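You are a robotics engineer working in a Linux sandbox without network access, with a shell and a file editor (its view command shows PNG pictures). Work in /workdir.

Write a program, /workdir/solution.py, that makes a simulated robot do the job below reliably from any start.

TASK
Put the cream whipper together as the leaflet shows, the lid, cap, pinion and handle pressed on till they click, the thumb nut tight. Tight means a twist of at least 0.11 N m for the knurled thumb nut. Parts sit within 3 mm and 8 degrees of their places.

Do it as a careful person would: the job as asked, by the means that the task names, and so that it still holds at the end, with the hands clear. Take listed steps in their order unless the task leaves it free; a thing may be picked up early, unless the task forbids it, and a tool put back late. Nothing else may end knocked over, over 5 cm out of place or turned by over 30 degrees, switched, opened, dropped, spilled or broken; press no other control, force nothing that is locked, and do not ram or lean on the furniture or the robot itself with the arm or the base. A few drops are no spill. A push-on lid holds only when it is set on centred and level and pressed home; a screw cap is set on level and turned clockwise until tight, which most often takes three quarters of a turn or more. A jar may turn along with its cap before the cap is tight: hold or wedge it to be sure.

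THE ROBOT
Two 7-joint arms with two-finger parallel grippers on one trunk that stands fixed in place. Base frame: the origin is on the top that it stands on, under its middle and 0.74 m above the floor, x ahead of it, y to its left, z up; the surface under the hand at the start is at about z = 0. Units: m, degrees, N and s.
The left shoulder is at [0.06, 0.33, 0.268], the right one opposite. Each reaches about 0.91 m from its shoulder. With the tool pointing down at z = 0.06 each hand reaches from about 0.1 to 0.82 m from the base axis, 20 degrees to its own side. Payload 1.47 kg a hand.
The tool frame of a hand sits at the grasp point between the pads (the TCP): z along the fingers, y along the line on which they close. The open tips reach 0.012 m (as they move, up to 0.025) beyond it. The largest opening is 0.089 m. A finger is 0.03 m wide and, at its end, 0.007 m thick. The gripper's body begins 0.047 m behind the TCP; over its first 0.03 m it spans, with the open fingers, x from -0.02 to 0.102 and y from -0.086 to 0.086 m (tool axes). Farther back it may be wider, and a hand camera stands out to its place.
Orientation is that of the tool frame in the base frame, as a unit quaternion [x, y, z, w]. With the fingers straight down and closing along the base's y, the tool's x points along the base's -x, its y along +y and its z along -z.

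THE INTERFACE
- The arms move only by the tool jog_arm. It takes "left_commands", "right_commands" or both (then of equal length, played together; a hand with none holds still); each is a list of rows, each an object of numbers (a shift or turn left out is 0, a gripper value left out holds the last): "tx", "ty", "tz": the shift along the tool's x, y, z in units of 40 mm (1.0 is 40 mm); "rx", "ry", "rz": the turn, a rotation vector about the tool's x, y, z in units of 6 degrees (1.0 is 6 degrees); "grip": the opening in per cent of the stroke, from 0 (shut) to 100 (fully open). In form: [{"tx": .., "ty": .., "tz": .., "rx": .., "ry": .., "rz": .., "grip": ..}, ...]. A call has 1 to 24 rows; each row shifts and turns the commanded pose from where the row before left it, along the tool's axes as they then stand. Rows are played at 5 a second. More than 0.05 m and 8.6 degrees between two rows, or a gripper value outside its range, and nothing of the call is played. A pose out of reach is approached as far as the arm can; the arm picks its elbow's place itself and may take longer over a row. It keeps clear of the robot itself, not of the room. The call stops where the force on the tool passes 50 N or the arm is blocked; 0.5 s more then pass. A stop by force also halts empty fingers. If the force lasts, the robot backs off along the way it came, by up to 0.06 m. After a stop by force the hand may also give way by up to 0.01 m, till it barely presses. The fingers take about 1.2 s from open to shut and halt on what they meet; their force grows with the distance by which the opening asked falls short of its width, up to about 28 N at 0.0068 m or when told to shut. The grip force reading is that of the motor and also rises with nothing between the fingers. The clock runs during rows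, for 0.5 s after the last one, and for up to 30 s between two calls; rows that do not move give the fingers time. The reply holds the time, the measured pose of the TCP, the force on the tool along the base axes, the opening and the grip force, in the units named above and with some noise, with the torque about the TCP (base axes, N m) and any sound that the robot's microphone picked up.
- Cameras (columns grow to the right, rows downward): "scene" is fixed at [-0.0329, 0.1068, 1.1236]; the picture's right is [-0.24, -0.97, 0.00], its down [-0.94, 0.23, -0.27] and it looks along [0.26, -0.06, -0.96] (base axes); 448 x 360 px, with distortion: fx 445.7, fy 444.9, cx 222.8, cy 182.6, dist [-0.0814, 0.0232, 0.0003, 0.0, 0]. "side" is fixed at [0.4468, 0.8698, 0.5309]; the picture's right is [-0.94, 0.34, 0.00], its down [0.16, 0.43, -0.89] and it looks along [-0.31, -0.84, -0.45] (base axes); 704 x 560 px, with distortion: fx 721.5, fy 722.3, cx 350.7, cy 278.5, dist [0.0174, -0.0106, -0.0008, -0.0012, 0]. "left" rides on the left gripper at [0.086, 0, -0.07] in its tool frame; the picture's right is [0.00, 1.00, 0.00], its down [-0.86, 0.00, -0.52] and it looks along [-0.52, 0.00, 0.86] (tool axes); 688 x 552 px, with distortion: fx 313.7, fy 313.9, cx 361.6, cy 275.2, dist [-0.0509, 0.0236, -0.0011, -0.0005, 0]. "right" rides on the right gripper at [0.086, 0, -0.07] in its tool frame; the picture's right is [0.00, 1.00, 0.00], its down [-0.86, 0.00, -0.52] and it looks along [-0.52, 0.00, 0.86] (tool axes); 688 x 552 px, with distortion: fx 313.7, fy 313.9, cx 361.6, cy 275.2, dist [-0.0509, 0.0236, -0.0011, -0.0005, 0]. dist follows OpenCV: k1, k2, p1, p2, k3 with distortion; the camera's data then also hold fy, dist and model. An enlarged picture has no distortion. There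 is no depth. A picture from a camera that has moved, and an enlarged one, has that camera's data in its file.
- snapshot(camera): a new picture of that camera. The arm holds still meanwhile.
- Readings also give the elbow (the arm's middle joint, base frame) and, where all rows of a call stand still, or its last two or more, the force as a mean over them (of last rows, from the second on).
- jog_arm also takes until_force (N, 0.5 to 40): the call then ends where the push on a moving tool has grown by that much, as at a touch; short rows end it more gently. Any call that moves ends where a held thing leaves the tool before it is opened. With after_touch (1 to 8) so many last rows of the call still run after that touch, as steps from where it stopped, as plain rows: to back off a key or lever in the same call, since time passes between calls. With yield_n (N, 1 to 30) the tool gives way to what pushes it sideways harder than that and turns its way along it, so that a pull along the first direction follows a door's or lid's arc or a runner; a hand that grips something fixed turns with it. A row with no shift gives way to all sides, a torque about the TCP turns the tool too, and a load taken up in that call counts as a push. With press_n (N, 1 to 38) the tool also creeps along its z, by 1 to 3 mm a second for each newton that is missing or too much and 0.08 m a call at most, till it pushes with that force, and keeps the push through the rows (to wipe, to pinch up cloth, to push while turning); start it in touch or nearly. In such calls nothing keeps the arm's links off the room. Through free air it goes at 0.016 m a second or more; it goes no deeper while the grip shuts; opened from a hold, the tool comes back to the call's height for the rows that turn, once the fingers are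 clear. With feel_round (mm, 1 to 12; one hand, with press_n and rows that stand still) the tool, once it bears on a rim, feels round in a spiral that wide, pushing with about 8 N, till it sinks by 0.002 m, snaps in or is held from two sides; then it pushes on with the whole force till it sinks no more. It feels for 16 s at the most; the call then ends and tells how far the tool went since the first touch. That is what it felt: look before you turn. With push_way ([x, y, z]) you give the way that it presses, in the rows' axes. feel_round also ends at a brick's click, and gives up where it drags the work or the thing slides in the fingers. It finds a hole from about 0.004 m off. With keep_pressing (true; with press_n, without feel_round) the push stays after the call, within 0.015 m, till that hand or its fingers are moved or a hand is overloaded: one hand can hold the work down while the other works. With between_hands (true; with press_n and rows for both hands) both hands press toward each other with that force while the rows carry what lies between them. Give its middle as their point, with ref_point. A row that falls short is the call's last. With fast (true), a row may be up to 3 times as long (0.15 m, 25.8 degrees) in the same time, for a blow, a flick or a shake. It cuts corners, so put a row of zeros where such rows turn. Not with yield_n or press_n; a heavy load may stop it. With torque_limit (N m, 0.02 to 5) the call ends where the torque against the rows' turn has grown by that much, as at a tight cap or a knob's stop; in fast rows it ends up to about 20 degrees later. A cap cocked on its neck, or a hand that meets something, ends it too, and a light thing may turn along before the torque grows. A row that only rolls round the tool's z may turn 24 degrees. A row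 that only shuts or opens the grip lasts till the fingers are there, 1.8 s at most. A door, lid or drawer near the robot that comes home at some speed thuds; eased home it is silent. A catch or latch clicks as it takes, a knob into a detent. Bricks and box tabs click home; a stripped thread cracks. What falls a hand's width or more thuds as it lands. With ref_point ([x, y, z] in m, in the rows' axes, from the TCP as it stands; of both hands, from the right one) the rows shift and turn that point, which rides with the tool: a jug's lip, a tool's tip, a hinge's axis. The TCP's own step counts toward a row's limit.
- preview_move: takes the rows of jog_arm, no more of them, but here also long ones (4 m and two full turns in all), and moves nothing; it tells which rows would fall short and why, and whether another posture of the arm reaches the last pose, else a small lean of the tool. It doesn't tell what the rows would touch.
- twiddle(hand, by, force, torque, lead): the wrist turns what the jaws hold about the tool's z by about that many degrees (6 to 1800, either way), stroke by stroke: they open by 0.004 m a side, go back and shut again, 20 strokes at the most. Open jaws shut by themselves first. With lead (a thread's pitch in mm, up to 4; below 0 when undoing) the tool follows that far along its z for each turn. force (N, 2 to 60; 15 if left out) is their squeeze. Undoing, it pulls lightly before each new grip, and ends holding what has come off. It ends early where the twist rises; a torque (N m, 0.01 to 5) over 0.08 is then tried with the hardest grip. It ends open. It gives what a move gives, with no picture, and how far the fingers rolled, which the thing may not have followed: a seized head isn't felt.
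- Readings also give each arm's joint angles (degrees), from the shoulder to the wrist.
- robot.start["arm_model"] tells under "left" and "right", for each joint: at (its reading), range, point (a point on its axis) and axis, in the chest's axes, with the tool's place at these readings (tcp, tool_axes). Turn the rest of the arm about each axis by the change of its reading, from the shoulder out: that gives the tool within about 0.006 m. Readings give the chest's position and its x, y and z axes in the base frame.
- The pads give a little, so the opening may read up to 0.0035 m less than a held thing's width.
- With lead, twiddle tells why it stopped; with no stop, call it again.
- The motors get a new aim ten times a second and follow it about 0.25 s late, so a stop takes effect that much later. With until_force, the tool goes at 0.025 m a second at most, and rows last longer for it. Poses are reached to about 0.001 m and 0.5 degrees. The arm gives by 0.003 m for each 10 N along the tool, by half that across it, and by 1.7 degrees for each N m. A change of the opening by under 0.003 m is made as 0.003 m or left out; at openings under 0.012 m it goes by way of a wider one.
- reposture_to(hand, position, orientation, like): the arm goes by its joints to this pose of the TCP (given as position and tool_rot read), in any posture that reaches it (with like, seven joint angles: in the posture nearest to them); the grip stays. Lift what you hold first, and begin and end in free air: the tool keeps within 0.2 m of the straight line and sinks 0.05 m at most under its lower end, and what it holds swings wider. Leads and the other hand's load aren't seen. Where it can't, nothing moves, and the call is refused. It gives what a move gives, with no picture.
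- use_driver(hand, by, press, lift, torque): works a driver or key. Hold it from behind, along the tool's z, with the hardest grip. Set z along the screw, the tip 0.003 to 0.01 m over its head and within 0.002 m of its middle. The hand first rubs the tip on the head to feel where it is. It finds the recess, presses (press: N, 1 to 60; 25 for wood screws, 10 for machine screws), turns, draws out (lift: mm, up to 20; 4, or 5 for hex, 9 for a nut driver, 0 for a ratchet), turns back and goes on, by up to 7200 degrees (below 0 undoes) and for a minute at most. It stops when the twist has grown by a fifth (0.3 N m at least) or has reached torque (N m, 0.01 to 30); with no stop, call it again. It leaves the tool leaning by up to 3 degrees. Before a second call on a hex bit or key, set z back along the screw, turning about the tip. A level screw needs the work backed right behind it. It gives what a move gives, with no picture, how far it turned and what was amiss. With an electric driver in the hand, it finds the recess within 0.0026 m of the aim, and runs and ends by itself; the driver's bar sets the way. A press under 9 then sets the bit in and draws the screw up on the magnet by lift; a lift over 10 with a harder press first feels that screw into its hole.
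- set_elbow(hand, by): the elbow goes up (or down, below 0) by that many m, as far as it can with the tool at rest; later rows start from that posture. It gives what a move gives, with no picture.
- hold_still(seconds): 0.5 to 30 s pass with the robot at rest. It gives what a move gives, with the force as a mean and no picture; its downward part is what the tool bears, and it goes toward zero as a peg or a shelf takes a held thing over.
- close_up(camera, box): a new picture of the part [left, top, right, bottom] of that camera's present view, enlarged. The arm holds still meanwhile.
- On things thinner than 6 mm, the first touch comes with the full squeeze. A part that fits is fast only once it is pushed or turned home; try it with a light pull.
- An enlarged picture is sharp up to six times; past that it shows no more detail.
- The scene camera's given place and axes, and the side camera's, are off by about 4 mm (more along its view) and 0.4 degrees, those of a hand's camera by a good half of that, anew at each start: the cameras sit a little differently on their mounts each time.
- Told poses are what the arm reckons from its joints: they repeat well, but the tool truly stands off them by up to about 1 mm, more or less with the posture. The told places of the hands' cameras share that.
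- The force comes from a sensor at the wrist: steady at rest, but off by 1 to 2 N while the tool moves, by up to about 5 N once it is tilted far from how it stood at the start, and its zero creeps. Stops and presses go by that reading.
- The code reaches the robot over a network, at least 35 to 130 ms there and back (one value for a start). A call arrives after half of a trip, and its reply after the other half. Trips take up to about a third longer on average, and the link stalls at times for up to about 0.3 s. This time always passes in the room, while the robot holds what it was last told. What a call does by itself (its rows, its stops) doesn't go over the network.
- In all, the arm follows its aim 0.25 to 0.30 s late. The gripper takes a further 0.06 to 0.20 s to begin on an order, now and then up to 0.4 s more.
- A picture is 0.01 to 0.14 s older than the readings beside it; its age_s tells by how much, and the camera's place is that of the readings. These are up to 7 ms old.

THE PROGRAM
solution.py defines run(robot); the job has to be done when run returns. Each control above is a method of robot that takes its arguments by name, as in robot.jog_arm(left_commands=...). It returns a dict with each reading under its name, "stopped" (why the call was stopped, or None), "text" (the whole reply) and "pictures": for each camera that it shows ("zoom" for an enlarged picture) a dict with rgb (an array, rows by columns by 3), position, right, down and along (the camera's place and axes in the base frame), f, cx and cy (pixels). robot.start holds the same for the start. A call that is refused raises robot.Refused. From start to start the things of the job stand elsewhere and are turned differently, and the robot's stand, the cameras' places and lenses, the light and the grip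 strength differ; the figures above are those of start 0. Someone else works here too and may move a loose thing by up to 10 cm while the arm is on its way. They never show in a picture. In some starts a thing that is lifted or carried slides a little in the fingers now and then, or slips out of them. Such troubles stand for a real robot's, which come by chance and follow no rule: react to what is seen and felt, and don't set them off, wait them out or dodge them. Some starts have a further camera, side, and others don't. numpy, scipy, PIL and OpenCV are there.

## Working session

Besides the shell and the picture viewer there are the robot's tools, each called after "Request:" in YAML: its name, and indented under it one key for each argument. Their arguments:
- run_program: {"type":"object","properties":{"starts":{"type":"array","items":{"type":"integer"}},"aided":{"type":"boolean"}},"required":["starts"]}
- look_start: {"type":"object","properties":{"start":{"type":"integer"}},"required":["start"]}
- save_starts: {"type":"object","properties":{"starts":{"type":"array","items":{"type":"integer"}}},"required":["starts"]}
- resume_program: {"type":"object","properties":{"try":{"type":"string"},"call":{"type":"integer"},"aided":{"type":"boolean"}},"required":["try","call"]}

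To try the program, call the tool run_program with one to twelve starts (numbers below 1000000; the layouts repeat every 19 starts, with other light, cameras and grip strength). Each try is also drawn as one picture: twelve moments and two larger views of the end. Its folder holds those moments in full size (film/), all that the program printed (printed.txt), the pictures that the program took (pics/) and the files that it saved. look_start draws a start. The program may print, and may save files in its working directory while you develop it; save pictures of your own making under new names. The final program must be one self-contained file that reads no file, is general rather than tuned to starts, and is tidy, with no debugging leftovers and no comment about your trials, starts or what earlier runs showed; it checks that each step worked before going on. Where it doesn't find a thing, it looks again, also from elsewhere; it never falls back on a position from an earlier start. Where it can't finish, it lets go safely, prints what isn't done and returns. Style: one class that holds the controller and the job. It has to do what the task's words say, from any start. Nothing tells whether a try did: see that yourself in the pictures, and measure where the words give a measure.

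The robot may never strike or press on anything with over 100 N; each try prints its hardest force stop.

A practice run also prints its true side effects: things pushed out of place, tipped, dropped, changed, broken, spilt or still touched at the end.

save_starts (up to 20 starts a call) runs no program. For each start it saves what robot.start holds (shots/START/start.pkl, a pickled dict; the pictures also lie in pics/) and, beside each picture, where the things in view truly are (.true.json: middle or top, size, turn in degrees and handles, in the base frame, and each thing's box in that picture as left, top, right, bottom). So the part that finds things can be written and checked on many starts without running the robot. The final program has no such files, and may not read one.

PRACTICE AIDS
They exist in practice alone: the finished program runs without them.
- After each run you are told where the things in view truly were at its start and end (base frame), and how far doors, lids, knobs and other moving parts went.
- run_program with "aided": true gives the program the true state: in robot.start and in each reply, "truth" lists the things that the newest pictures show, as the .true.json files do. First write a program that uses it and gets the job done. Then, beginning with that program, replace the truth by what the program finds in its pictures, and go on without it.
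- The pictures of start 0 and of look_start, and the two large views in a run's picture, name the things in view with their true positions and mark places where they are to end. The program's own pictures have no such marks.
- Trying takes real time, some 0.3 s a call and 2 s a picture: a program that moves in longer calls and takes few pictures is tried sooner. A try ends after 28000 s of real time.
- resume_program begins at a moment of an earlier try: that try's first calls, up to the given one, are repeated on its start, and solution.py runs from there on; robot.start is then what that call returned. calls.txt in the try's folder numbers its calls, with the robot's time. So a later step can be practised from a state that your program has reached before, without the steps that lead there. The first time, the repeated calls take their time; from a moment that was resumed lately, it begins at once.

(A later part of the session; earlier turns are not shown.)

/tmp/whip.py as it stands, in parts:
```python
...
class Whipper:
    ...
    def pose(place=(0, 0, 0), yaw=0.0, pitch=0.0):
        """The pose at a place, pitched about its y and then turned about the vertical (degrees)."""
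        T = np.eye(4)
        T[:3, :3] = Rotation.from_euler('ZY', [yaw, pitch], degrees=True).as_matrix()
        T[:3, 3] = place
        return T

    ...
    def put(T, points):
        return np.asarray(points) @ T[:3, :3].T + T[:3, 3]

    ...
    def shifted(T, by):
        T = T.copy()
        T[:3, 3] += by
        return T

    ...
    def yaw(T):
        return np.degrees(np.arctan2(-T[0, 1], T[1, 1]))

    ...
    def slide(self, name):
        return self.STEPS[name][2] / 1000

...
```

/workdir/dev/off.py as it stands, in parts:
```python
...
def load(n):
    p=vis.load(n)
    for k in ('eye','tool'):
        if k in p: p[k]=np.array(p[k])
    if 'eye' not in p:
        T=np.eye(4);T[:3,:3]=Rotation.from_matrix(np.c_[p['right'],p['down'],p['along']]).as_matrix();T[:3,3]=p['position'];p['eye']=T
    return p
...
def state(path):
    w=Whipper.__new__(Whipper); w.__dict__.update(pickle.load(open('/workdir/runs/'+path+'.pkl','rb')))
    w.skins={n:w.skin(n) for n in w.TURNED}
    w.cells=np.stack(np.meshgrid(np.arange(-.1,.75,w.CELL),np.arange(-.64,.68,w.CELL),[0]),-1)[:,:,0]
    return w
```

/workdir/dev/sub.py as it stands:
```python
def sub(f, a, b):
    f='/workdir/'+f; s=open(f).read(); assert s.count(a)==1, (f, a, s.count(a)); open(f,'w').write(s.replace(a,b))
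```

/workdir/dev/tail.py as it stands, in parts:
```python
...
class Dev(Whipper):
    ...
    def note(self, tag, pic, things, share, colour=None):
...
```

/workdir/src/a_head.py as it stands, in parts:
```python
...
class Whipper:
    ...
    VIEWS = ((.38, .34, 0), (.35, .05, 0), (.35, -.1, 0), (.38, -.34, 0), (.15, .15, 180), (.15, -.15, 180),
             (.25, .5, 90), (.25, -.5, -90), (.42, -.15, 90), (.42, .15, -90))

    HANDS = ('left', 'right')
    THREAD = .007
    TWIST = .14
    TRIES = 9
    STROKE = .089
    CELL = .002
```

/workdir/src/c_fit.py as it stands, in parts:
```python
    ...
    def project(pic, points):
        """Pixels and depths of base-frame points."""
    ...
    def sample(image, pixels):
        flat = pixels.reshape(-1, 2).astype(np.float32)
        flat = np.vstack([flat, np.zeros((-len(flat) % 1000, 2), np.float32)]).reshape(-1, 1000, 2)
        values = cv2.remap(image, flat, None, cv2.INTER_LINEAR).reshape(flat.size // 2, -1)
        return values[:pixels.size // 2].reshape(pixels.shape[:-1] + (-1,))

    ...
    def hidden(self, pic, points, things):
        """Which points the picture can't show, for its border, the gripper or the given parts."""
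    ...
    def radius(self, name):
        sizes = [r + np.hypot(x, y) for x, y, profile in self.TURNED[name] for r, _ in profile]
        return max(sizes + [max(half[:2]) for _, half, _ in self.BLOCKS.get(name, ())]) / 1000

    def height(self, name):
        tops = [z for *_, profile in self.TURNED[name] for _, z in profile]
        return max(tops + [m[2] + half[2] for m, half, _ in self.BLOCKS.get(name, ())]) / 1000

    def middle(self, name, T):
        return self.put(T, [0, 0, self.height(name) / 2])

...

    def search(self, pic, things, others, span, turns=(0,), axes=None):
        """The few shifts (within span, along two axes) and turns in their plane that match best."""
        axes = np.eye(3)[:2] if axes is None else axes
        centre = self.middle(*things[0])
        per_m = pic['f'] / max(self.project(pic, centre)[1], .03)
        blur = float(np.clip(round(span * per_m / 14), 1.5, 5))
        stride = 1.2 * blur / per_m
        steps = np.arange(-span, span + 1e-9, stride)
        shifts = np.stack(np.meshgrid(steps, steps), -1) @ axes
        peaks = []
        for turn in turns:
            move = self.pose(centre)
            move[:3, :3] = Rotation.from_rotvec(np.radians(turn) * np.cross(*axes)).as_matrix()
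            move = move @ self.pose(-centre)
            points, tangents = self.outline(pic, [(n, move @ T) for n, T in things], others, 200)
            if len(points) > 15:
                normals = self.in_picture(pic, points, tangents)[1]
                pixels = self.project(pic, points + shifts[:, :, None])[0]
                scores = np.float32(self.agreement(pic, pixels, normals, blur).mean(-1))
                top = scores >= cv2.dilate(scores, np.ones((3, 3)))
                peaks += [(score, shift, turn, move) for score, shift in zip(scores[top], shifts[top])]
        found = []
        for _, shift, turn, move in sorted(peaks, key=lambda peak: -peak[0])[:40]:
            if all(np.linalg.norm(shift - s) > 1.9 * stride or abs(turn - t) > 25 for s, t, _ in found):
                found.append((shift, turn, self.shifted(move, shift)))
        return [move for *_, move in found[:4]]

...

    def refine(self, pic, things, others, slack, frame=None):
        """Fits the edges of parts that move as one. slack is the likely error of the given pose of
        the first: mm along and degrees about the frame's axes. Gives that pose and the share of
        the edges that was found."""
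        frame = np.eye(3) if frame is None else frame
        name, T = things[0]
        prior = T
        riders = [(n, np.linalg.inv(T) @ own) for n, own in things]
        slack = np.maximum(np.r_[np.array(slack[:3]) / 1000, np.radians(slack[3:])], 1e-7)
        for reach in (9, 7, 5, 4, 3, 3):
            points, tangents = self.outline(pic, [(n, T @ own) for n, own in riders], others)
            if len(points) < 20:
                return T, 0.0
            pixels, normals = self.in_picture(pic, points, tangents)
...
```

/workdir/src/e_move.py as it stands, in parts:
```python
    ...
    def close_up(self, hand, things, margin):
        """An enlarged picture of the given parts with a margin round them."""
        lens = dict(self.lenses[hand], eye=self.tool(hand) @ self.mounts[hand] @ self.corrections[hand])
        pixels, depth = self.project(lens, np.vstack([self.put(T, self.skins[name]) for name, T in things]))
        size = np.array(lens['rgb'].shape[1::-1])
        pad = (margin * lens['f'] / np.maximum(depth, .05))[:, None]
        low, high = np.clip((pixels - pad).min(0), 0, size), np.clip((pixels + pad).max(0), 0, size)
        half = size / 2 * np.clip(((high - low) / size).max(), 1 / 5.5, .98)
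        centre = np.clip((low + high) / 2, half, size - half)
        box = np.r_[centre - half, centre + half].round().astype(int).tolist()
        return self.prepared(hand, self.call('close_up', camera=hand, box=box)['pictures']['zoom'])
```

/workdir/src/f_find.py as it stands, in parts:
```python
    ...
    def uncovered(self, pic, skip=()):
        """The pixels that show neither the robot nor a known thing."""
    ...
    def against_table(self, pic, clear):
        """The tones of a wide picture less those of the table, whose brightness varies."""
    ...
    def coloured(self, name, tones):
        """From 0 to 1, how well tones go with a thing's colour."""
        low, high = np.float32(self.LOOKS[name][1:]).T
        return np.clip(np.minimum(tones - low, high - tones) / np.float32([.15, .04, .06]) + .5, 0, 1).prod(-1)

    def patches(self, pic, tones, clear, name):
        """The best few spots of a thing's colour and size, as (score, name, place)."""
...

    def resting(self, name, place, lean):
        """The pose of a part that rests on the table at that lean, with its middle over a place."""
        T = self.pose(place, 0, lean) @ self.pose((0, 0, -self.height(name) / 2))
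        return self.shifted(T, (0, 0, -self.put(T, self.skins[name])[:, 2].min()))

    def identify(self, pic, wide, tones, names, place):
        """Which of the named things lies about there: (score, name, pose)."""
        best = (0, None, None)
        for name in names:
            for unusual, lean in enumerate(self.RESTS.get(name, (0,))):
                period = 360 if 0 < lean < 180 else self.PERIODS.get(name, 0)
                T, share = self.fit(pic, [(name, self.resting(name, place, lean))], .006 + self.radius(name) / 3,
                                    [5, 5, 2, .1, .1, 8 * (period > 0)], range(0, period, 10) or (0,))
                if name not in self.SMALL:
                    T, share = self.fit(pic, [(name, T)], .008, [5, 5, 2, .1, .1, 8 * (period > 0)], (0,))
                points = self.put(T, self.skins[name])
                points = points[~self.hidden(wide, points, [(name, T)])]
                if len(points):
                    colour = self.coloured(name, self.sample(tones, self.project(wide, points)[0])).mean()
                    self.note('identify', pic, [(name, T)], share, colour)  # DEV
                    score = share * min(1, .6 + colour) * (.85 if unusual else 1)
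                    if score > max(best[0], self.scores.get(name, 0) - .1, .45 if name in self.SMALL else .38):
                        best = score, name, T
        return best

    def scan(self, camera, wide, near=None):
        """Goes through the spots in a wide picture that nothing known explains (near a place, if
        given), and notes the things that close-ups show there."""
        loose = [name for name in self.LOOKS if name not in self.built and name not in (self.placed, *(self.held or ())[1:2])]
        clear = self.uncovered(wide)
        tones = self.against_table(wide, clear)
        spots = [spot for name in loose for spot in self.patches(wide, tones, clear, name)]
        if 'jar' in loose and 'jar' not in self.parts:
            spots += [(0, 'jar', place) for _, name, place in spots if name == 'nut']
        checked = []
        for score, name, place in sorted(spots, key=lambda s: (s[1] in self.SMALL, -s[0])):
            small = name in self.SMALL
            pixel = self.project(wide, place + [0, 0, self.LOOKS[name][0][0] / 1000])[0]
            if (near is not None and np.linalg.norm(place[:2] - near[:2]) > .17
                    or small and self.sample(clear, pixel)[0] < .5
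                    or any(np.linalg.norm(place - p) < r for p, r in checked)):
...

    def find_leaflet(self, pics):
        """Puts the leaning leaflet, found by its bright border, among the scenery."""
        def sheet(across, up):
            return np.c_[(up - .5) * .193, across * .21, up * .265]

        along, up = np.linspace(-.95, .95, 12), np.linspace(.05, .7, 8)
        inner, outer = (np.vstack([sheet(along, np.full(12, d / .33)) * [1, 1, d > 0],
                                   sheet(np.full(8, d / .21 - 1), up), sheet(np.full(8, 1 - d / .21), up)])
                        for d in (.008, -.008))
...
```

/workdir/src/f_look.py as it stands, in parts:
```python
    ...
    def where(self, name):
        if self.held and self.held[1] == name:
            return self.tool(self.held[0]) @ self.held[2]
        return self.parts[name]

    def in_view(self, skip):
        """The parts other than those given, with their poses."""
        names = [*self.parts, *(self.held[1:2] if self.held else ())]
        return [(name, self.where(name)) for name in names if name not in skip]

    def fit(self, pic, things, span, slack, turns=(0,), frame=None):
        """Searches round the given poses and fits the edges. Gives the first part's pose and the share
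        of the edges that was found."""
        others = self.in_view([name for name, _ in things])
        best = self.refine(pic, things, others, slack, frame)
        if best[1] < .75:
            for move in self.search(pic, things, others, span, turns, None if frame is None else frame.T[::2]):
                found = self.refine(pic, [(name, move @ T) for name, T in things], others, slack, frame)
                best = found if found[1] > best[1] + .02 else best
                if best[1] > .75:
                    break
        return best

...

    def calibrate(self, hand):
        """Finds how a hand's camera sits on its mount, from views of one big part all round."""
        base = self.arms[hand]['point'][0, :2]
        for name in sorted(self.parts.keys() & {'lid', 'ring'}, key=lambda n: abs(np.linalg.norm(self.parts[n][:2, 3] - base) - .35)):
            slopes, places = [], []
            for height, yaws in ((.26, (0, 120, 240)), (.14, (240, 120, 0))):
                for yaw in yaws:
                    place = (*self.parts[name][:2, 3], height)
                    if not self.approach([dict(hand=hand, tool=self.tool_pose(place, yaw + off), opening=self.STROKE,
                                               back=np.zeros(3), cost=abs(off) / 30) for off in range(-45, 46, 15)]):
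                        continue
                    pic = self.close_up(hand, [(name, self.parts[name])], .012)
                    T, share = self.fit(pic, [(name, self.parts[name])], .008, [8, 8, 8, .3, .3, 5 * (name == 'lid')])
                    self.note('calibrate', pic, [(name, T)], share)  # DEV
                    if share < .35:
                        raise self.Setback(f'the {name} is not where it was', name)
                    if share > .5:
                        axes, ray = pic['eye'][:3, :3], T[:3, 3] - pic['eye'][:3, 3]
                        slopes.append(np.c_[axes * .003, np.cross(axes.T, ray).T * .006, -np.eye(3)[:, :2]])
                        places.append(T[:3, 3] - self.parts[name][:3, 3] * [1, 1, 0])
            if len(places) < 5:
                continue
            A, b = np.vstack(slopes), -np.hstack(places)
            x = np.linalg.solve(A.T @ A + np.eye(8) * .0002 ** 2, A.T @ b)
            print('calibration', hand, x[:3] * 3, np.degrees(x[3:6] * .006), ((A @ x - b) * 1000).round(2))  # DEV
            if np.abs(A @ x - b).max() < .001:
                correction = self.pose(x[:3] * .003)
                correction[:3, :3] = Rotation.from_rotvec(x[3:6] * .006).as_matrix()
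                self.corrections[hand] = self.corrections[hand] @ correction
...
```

```bash
cd /workdir && PYTHONPATH=dev python3 - <<'EOF'
from sub import sub
# ---- search / fit
sub('src/c_fit.py', """        blur = float(np.clip(round(span * per_m / 14), 1.5, 5))
        stride = 1.2 * blur / per_m
        steps = np.arange(-span, span + 1e-9, stride)
""", """        apart = np.ptp(turns[:2])
        blur = float(np.clip(round(per_m * max(span / 14, self.radius(things[0][0]) * apart / 300)), 1.5, 5))
        stride = 1.2 * blur / per_m
        steps = np.arange(-(span // stride), span // stride + 1) * stride
""")
sub('src/c_fit.py', "abs(turn - t) > 25 for", "abs(turn - t) > 1.5 * apart for")
sub('src/e_move.py', """        half = size / 2 * np.clip(((high - low) / size).max(), 1 / 5.5, .98)
""", """        finest = lens['f'] / max(depth.mean(), .05) / self.DETAIL
        half = size / 2 * np.clip(max(*((high - low) / size), finest), 1 / 5.5, .98)
""")
sub('src/a_head.py', "    CELL = .002\n", "    CELL = .002\n    DETAIL = 6500\n")
s=open('src/f_look.py').read()
a=s.index("    def fit(self"); b=s.index("    def calibrate(self")
s=s[:a]+'''    def grounded(self, name, T):
        """The pose shifted up or down till the part rests on the table."""
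        return self.shifted(T, (0, 0, -self.put(T, self.skins[name])[:, 2].min()))

    def fit(self, pic, things, slack, searches, frame=None, good=.75):
        """Fits the edges at the given poses and, while the match is not good, wherever the searches
        (span, turns, and the two of the frame's axes to shift along) lead. Gives the first part's
        pose and the share of the edges that was found."""
        frame = np.eye(3) if frame is None else frame
        others = self.in_view([name for name, _ in things])
        best = self.refine(pic, things, others, slack, frame)
        for span, turns, axes in searches:
            start = np.eye(4) if span else best[0] @ np.linalg.inv(things[0][1])
            there = [(name, start @ T) for name, T in things]
            if best[1] < good or not span:
                for move in self.search(pic, there, others, span, turns, frame.T[list(axes)])[:4 if span else 2]:
                    found = self.refine(pic, [(name, move @ T) for name, T in there], others, slack, frame)
                    best = found if found[1] > best[1] + .025 else best
                    if best[1] > good:
                        break
        return best

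    def fit_resting(self, pic, things, span, height_slack, any_turn=False):
        """Fits parts that rest on the table and may have been shifted and turned on it."""
        name, T = things[0]
        lying = 30 < self.lean(T) < 150
        period = 360 if lying else self.PERIODS.get(name, 0)
        searches = [(span, range(0, period, 10) if any_turn and period else (-9, 0, 9) if period else (0,), (0, 1))]
        if not any_turn:
            searches.append((2.5 * span, range(-40, 41, 10) if lying else (0,), (0, 1)))
        if period and not lying:
            searches.append((0, range(0, period, 5), (0, 1)))
        return self.fit(pic, things, [5, 5, height_slack, .1, .1, 8 * (period > 0)], searches)

    def measure(self, hand, name, span):
        """Measures anew a part that rests by itself; tells whether it is still about there."""
        things = [(name, self.grounded(name, self.parts[name]))]
        pic = self.close_up(hand, things, span + .01)
        T, share = self.fit_resting(pic, things, span, .4)
        self.note('measure', pic, [(name, T)], share)  # DEV
        if share > .48:
            self.parts[name] = T
        return share > .48

    def whipper(self):
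        """The built-in parts that show from outside; the first carries the others."""
        inner = ('jar', 'dasher') if 'lid' in self.built else ('dasher',)
        return [(name, self.parts[name]) for name in sorted(self.built, key=lambda n: n != 'lid') if name not in inner]

    def shift_whipper(self, move):
        self.parts.update({name: move @ self.parts[name] for name in self.parts if name in (*self.built, self.placed)})

    def measure_whipper(self, hand, span=.008):
        """Measures anew the parts that are put together so far, as one thing."""
        jar = self.parts['jar']
        self.shift_whipper(self.pose(jar[:3, 3] * [1, 1, 0], self.yaw(jar)) @ np.linalg.inv(jar))
        things = self.whipper()
        pic = self.close_up(hand, things, span + .008)
        T, share = self.fit_resting(pic, things, span, .5, any_turn=span > .05)
        move = T @ np.linalg.inv(things[0][1])
        self.note('whipper', pic, [(n, move @ P) for n, P in things], share)  # DEV
        if share > .38:
            self.shift_whipper(move)
        return share > .38

    def measure_pin(self, hand, name):
        """Takes a close look at what a part goes on, and corrects the whipper's place by that."""
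        seat, things = self.seat(name), self.whipper()
        pic = self.close_up(hand, [(name, seat), (name, self.shifted(seat, (0, 0, self.slide(name) / 2)))], .004)
        T, share = self.fit(pic, things, [1, 1, .3, 0, 0, 0], ())
        move = T @ np.linalg.inv(things[0][1])
        self.note('pin', pic, [(n, move @ P) for n, P in things], share)  # DEV
        print('      pin moved', (T - things[0][1])[:3, 3] * 1000)  # DEV
        if share > .45:
            self.shift_whipper(move)

    def measure_load(self):
        """Measures how the carried part lies in the fingers; tells whether it was made out."""
        hand, name, own = self.held
        pic = self.close_up(hand, [(name, self.where(name))], .018)
        slack = [1.5, 1.5, 1.5, 1, 4, 3 * (name in self.PERIODS)]
        searches = [(.004, (0,), (0, 1)), (.018, (-6, 0, 6), (0, 2)), (.018, range(-48, 49, 8), (0, 2))]
        T, share = self.fit(pic, [(name, pic['tool'] @ own)], slack, searches, pic['tool'][:3, :3], .62)
        self.note('load', pic, [(name, T)], share)  # DEV
        if share > .45:
            self.held = hand, name, np.linalg.inv(pic['tool']) @ T
        return share > .45

'''+s[b:]
open('src/f_look.py','w').write(s)
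sub('src/f_look.py', """                    T, share = self.fit(pic, [(name, self.parts[name])], .008, [8, 8, 8, .3, .3, 5 * (name == 'lid')])
""", """                    T, share = self.fit(pic, [(name, self.parts[name])], [8, 8, 8, .3, .3, 5 * (name == 'lid')],
                                        [(.008, (0,), (0, 1))])
""")
sub('src/f_look.py', "if share < .35:\n                        raise", "if share < .56:\n                        raise")
sub('src/f_look.py', """                    if share > .5:
                        axes, ray = pic['eye'][:3, :3], T[:3, 3] - pic['eye'][:3, 3]
                        slopes.append(np.c_[axes * .003, np.cross(axes.T, ray).T * .006, -np.eye(3)[:, :2]])
                        places.append(T[:3, 3] - self.parts[name][:3, 3] * [1, 1, 0])
""", """                    axes, ray = pic['eye'][:3, :3], T[:3, 3] - pic['eye'][:3, 3]
                    slopes.append(np.c_[axes * .003, np.cross(axes.T, ray).T * .006, -np.eye(3)[:, :2]])
                    places.append(T[:3, 3] - self.parts[name][:3, 3] * [1, 1, 0])
""")
# ---- finding
s=open('src/f_find.py').read()
a=s.index("    def resting(self"); b=s.index("    def find_leaflet(self")
s=s[:a]+'''    def resting(self, name, place, lean):
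        """The pose of a part that rests on the table at that lean, with its middle over a place."""
        return self.grounded(name, self.pose(place, 0, lean) @ self.pose((0, 0, -self.height(name) / 2)))

    def colour_match(self, wide, tones, name, T):
        """How well a thing at T goes with the colours of a wide picture; 0 if too little of it shows."""
        points = self.put(T, self.skins[name])
        if self.hidden(wide, points, ()).mean() > (.6 if name == 'bowl' else .25):
            return 0
        points = points[~self.hidden(wide, points, [(name, T)])]
        return self.coloured(name, self.sample(tones, self.project(wide, points)[0])).mean() if len(points) else 0

    def identify(self, pic, wide, tones, names, place):
        """Which of the named things lies about there: (score, name, pose)."""
        best = (0, None, None)
        for name in names:
            least = max(.47 if name in self.SMALL else .4, min(self.scores.get(name, 0), .62))
            for unusual, lean in enumerate(self.RESTS.get(name, (0,))):
                if best[0] > .8:
                    break
                things = [(name, self.resting(name, place, lean))]
                T, share = self.fit_resting(pic, things, .006 + self.radius(name) / 3, 2, any_turn=True)
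                if name not in self.SMALL and share < .75:
                    T, share = self.fit_resting(pic, [(name, T)], .008, 2)
                colour = self.colour_match(wide, tones, name, T)
                score = share * min(1, .6 + colour) * (.88 if unusual else 1) * (colour > 0)
                self.note('identify', pic, [(name, T)], share, colour)  # DEV
                if score > max(best[0], least):
                    best = score, name, self.grounded(name, T)
        return best

    def is_sure(self, name):
        return self.scores.get(name, 0) > (.6 if name in self.SMALL else .5)

    def scan(self, camera, wide, near=None):
        """Goes through the spots in a wide picture that nothing known explains (near a place, if
        given), and notes the things that close-ups show there."""
        loose = [name for name in self.LOOKS if name not in (*self.built, self.placed, *(self.held or ())[1:2])]
        clear = self.uncovered(wide)
        tones = self.against_table(wide, clear)
        spots = [spot for name in loose for spot in self.patches(wide, tones, clear, name)]
        if 'jar' in loose:
            spots += [(0, 'jar', place) for _, name, place in spots if name == 'nut']
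        checked = []
        for score, name, place in sorted(spots, key=lambda s: (s[1] in self.SMALL, -s[0])):
            small = name in self.SMALL
            pixel = self.project(wide, place + [0, 0, self.LOOKS[name][0][0] / 1000])[0]
            if (near is not None and np.linalg.norm(place[:2] - near[:2]) > .2
                    or self.is_sure(name) and (near is None or score < .7)
                    or small and self.sample(clear, pixel)[0] < .5
                    or any(np.linalg.norm(place - p) < .02 for p in checked)):
                continue
            names = [n for n in loose if (n in self.SMALL if small else n == name)
                     and self.colour_match(wide, tones, n, self.resting(n, place, 0)) > .08 * (n != name)]
            if not names:
                continue
            pic = self.close_up(camera, [(name, self.resting(name, place, 0))], .022)
            print('spot', name, place, round(score, 2), names)  # DEV
            score, name, T = self.identify(pic, wide, tones, sorted(names, key=lambda n: n != name), place)
            print('  ->', name, round(score, 2))  # DEV
            if name:
                self.parts[name], self.scores[name] = T, score
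                clear = self.uncovered(wide)
            if name or small:
                checked.append(place)

'''+s[b:]
open('src/f_find.py','w').write(s)
sub('src/c_fit.py', '''    def search(self, pic, things, others, span, turns=(0,), axes=None):''', '''    def search(self, pic, things, others, span, turns, axes):''')
sub('src/c_fit.py', "        axes = np.eye(3)[:2] if axes is None else axes\n", "")
sub('src/c_fit.py', "return [move for *_, move in found[:4]]", "return [move for *_, move in found]")
sub('src/c_fit.py', "def refine(self, pic, things, others, slack, frame=None):", "def refine(self, pic, things, others, slack, frame):")
sub('src/c_fit.py', "        frame = np.eye(3) if frame is None else frame\n", "")
EOF
cat > dev/t_load.py <<'EOF'
# capture range of measure_load on saved pictures
from off import *
import time,re,collections
from multiprocessing import Pool
w=state('024_start39/state_dasher')
def shrink(p,T,name):
    d=w.project(p,w.middle(name,T))[1]; k=w.DETAIL/(p['f']/d)
    if k<.95:
        p=dict(p,rgb=cv2.resize(p['rgb'],None,fx=k,fy=k,interpolation=cv2.INTER_AREA),f=p['f']*k,cx=(p['cx']+.5)*k-.5,cy=(p['cy']+.5)*k-.5)
        if 'fy' in p: p['fy']*=k
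    return p
def one(f):
    p=load(f); name,T=p['things'][0]; T=np.array(T); p=shrink(p,T,name)
    w.parts={n:np.array(P) for n,P in p['others']}; own=np.linalg.inv(p['tool'])@T
    w.close_up=lambda *a:p; w.tool=lambda h:p['tool']; sh=[]; w.note=lambda tag,pic,th,s,c=0: sh.append(s)
    w.held=('left',name,own); w.measure_load(); ref=w.held[2]; out=[]
    rng=np.random.default_rng(abs(hash(f[-20:]))%1000 if 0 else len(f)+int(re.search(r'k(\d+)',f)[1]))
    for big in (0,1):
        d=rng.uniform(-1,1,3)*([.0015,.002,.0015] if not big else [.011,.0005,.011]); a=rng.uniform(-1,1)*(2,14)[big]
        M=w.pose(d+[0,0,.018],0,a)@w.pose([0,0,-.018])
        w.held=('left',name,M@ref); t0=time.time(); ok=w.measure_load(); P=w.held[2]
        out.append((ok,np.linalg.norm(P[:3,3]-ref[:3,3])*1e3,np.degrees(np.arccos(min(1,P[:3,2]@ref[:3,2]))),sh[-1],time.time()-t0))
    return name,f,p['share'],sh[0],np.linalg.norm(ref[:3,3]-own[:3,3])*1e3,out
fs=[]
for d in sorted(glob.glob(sys.argv[1])):
    per=collections.Counter()
    for f in sorted(glob.glob(d+'/k*_load_*.png')):
        n=f.split('_')[-1][:-4]; per[n]+=1
        if per[n]<=(5 if n=='pinion' else 2) and json.load(open(f[:-3]+'json'))['share']>.4 and (len(sys.argv)<3 or n in sys.argv[2]): fs.append(f)
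cv2.setNumThreads(1)
R=Pool(2).map(one,fs,1)
for n in w.STEPS:
    r=[x for x in R if x[0]==n]
    if not r: continue
    print(n,len(r),'share',np.sort([x[3] for x in r])[[0,len(r)//4,len(r)//2,-1]],'small err',np.sort([x[5][0][1] for x in r])[[len(r)//2,-1]],'big err',np.sort([x[5][1][1] for x in r])[[len(r)//2,-1]],'t',np.mean([x[5][1][4] for x in r]).round(1))
    for x in r:
        for o in x[5]:
            if o[1]>1.2 or not o[0]: print('    ',x[1][9:26],'ref %.2f moved %.1f'%(x[3],x[4]),np.array(o[:4]))
EOF
export OMP_NUM_THREADS=1 OPENBLAS_NUM_THREADS=1; time python3 dev/t_load.py 'runs/02[34]_*'
```

```text
dasher 12 share [0.82 0.84 0.86 0.88] small err [0.04 0.22] big err [0.31 4.  ] t 0.6
     start39/k308_load ref 0.88 moved 0.0 [1.   2.92 1.29 0.66]
     start40/k344_load ref 0.83 moved 0.0 [1.   1.92 3.78 0.66]
     start42/k354_load ref 0.82 moved 0.0 [1.   1.71 1.26 0.63]
     start43/k345_load ref 0.84 moved 0.1 [1.   4.   2.95 0.62]
ring 10 share [0.78 0.85 0.88 0.96] small err [0.02 1.66] big err [0.02 0.05] t 0.5
     start40/k356_load ref 0.88 moved 0.0 [1.   1.66 0.5  0.72]
lid 8 share [0.81 0.81 0.83 0.85] small err [0.04 0.09] big err [0.03 0.17] t 0.5
cap 6 share [0.71 0.78 0.8  0.85] small err [0.03 0.09] big err [ 0.36 10.93] t 0.7
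     start39/k331_load ref 0.84 moved 0.0 [ 0.    4.41 10.97  0.37]
     start41/k408_load ref 0.80 moved 0.0 [ 0.   10.93 13.67  0.4 ]
pinion 14 share [0.59 0.7  0.76 0.8 ] small err [0.08 5.75] big err [ 0.32 24.53] t 0.5
     start41/k422_load ref 0.59 moved 0.6 [1.   5.75 1.99 0.84]
     start41/k422_load ref 0.59 moved 0.6 [ 1.   24.53 50.67  0.67]
spacer 2 share [0.83 0.83 0.83 0.83] small err [0.14 0.14] big err [0.68 0.68] t 0.3
wheel 2 share [0.67 0.67 0.67 0.67] small err [0.02 0.02] big err [0.16 0.16] t 0.5
nut 4 share [0.84 0.88 0.88 0.89] small err [0.04 0.1 ] big err [0.47 1.26] t 0.4
     start8/k063_load_ ref 0.89 moved 0.0 [1.   1.26 0.74 0.89]
handle 3 share [0.82 0.82 0.84 0.91] small err [0.05 0.07] big err [0.54 0.97] t 0.3
real	0m24.613s
user	0m42.766s
sys	0m0.862s
```

```bash
cd /workdir && PYTHONPATH=dev python3 - <<'EOF'
from sub import sub
sub('src/f_look.py', """            start = np.eye(4) if span else best[0] @ np.linalg.inv(things[0][1])
            there = [(name, start @ T) for name, T in things]
""", """            there = [(name, best[0] @ np.linalg.inv(things[0][1]) @ T) for name, T in things]
""")
sub('src/f_look.py', """        searches = [(.004, (0,), (0, 1)), (.018, (-6, 0, 6), (0, 2)), (.018, range(-48, 49, 8), (0, 2))]
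        T, share = self.fit(pic, [(name, pic['tool'] @ own)], slack, searches, pic['tool'][:3, :3], .62)
""", """        searches = [(.004, (0,), (0, 1)), (.018, range(-16, 17, 8), (0, 2)), (.006, range(-6, 7, 3), (0, 2)),
                    (.018, range(-48, 49, 8), (0, 2)), (.004, range(-6, 7, 3), (0, 1))]
        T, share = self.fit(pic, [(name, pic['tool'] @ own)], slack, searches, pic['tool'][:3, :3], .72)
""")
sub('src/f_look.py', """        if share > .45:
            self.held = hand, name, np.linalg.inv(pic['tool']) @ T
        return share > .45
""", """        if share > .53:
            self.held = hand, name, np.linalg.inv(pic['tool']) @ T
        return share > .53
""")
EOF
export OMP_NUM_THREADS=1 OPENBLAS_NUM_THREADS=1; time python3 dev/t_load.py 'runs/02[34]_*'
cat > dev/t_rest.py <<'EOF'
# fit_resting on saved measure / whipper pictures, with a disturbed prior
from off import *
import time,re,collections
from multiprocessing import Pool
w=state('024_start39/state_dasher')
def shrink(p,T,name):
    d=w.project(p,w.middle(name,T))[1]; k=w.DETAIL/(p['f']/d)
    if k<.95:
        p=dict(p,rgb=cv2.resize(p['rgb'],None,fx=k,fy=k,interpolation=cv2.INTER_AREA),f=p['f']*k,cx=(p['cx']+.5)*k-.5,cy=(p['cy']+.5)*k-.5)
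        if 'fy' in p: p['fy']*=k
    return p
def one(f):
    p=load(f); th=[(n,np.array(T)) for n,T in p['things']]; name,T=th[0]; p=shrink(p,T,name)
    w.parts={n:np.array(P) for n,P in p['others']}; w.held=None
    ref,s0=w.fit_resting(p,th,.008,.5); out=[]
    rng=np.random.default_rng(len(f)+int(re.search(r'k(\d+)',f)[1]))
    for big in (0,1):
        d=rng.uniform(-1,1,3)*[1,1,0]*(.004,.016)[big]; a=rng.uniform(-1,1)*(3,25)[big]
        c=w.middle(name,T); M=w.pose(c+d,a)@w.pose(-c); t0=time.time()
        P,s=w.fit_resting(p,[(n,M@Q) for n,Q in th],.008,.5)
        per=360 if 30<w.lean(T)<150 else w.PERIODS.get(name,0)
        out.append((s,np.linalg.norm(P[:3,3]-ref[:3,3])*1e3,abs((w.yaw(P)-w.yaw(ref)+per/2)%per-per/2) if per else 0,time.time()-t0))
    return f.split('_',2)[2][:-4],f,p['share'],s0,np.linalg.norm(ref[:3,3]-T[:3,3])*1e3,out
fs=[]
for d in sorted(glob.glob(sys.argv[1])):
    per=collections.Counter()
    for f in sorted(glob.glob(d+'/k*_measure_*.png')+glob.glob(d+'/k*_whipper_*.png')):
        n=f.split('_',2)[2]; per[n]+=1
        if per[n]<=(5 if 'whip' in n else 2) and json.load(open(f[:-3]+'json'))['share']>.4: fs.append(f)
cv2.setNumThreads(1)
R=Pool(2).map(one,fs,1)
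for n in sorted({x[0] for x in R}):
    r=[x for x in R if x[0]==n]
    print(n,len(r),'share',np.sort([x[3] for x in r])[[0,len(r)//4,len(r)//2,-1]],'small err',np.sort([x[5][0][1] for x in r])[[len(r)//2,-1]],'big err',np.sort([x[5][1][1] for x in r])[[len(r)//2,-1]],'t',np.mean([x[5][0][3] for x in r]).round(1))
    for x in r:
        for i,o in enumerate(x[5]):
            if o[1]>1.2 or o[2]>2: print('    ',x[1][9:26],i,'ref %.2f moved %.1f'%(x[3],x[4]),np.array(o[:3]))
EOF
time python3 dev/t_rest.py 'runs/02[34]_*'
```

```text
dasher 12 share [0.82 0.84 0.86 0.88] small err [0.04 0.22] big err [0.28 0.87] t 0.6
ring 10 share [0.78 0.85 0.88 0.96] small err [0.02 1.66] big err [0.05 0.1 ] t 0.5
     start40/k356_load ref 0.88 moved 0.0 [1.   1.66 0.5  0.72]
lid 8 share [0.81 0.81 0.83 0.85] small err [0.04 0.09] big err [0.05 0.28] t 1.0
cap 6 share [0.71 0.78 0.8  0.85] small err [0.03 0.09] big err [ 0.27 10.93] t 1.2
     start39/k331_load ref 0.84 moved 0.0 [ 0.    4.41 10.97  0.31]
     start41/k408_load ref 0.80 moved 0.0 [ 0.   10.93 13.67  0.47]
pinion 14 share [0.63 0.7  0.76 0.8 ] small err [0.08 2.26] big err [ 0.15 10.79] t 1.0
     start40/k411_load ref 0.63 moved 0.0 [ 0.   10.69  2.95  0.51]
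     start41/k416_load ref 0.79 moved 17.8 [ 0.   10.79  6.48  0.3 ]
     start41/k422_load ref 0.71 moved 24.0 [1.   2.26 1.28 0.75]
     start41/k422_load ref 0.71 moved 24.0 [ 1.    6.42 19.38  0.83]
spacer 2 share [0.83 0.83 0.83 0.83] small err [0.14 0.14] big err [0.67 0.67] t 0.4
wheel 2 share [0.67 0.67 0.67 0.67] small err [0.02 0.02] big err [1.62 1.62] t 1.2
     start39/k361_load ref 0.67 moved 0.0 [1.   1.62 4.32 0.54]
nut 4 share [0.84 0.88 0.88 0.89] small err [0.04 0.1 ] big err [0.91 1.03] t 0.6
handle 3 share [0.82 0.82 0.84 0.91] small err [0.02 0.07] big err [0.59 1.58] t 0.4
     start8/k074_load_ ref 0.82 moved 0.0 [1.   1.58 0.34 0.75]
measure_cap 5 share [0.62 0.68 0.68 0.77] small err [0.02 0.04] big err [0.02 0.22] t 0.3
measure_dasher 7 share [0.67 0.87 0.87 0.9 ] small err [0.01 0.04] big err [ 0.05 27.05] t 0.5
     start40/k342_meas 1 ref 0.87 moved 0.6 [ 0.32 27.05 34.91]
measure_handle 2 share [0.91 0.91 0.94 0.94] small err [0.04 0.04] big err [0.01 0.01] t 0.1
measure_lid 5 share [0.43 0.84 0.85 0.89] small err [0.   0.09] big err [0.01 0.33] t 1.0
measure_nut 2 share [0.79 0.79 0.79 0.79] small err [0.03 0.03] big err [0.06 0.06] t 0.1
measure_pinion 6 share [0.65 0.66 0.7  0.74] small err [0.03 0.13] big err [0.03 1.32] t 0.8
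     start41/k417_meas 1 ref 0.65 moved 0.1 [0.59 1.32 3.29]
measure_ring 8 share [0.9  0.91 0.93 0.96] small err [0.01 0.04] big err [0.01 0.06] t 0.1
measure_spacer 1 share [0.9 0.9 0.9 0.9] small err [0.03 0.03] big err [0. 0.] t 0.0
measure_wheel 1 share [0.68 0.68 0.68 0.68] small err [0.02 0.02] big err [0. 0.] t 0.8
whipper_jar 28 share [0.42 0.53 0.56 0.67] small err [0.02 0.42] big err [0.03 0.42] t 1.4
whipper_lid 16 share [0.57 0.76 0.83 0.88] small err [0.01 0.04] big err [ 0.01 10.99] t 2.1
     start8/k065_whipp 1 ref 0.58 moved 0.0 [0.38 1.64 1.97]
     start8/k075_whipp 1 ref 0.57 moved 0.1 [ 0.42 10.99 13.78]
real	0m44.527s
user	1m17.123s
sys	0m0.982s

real	2m24.586s
user	4m22.494s
sys	0m1.682s
```

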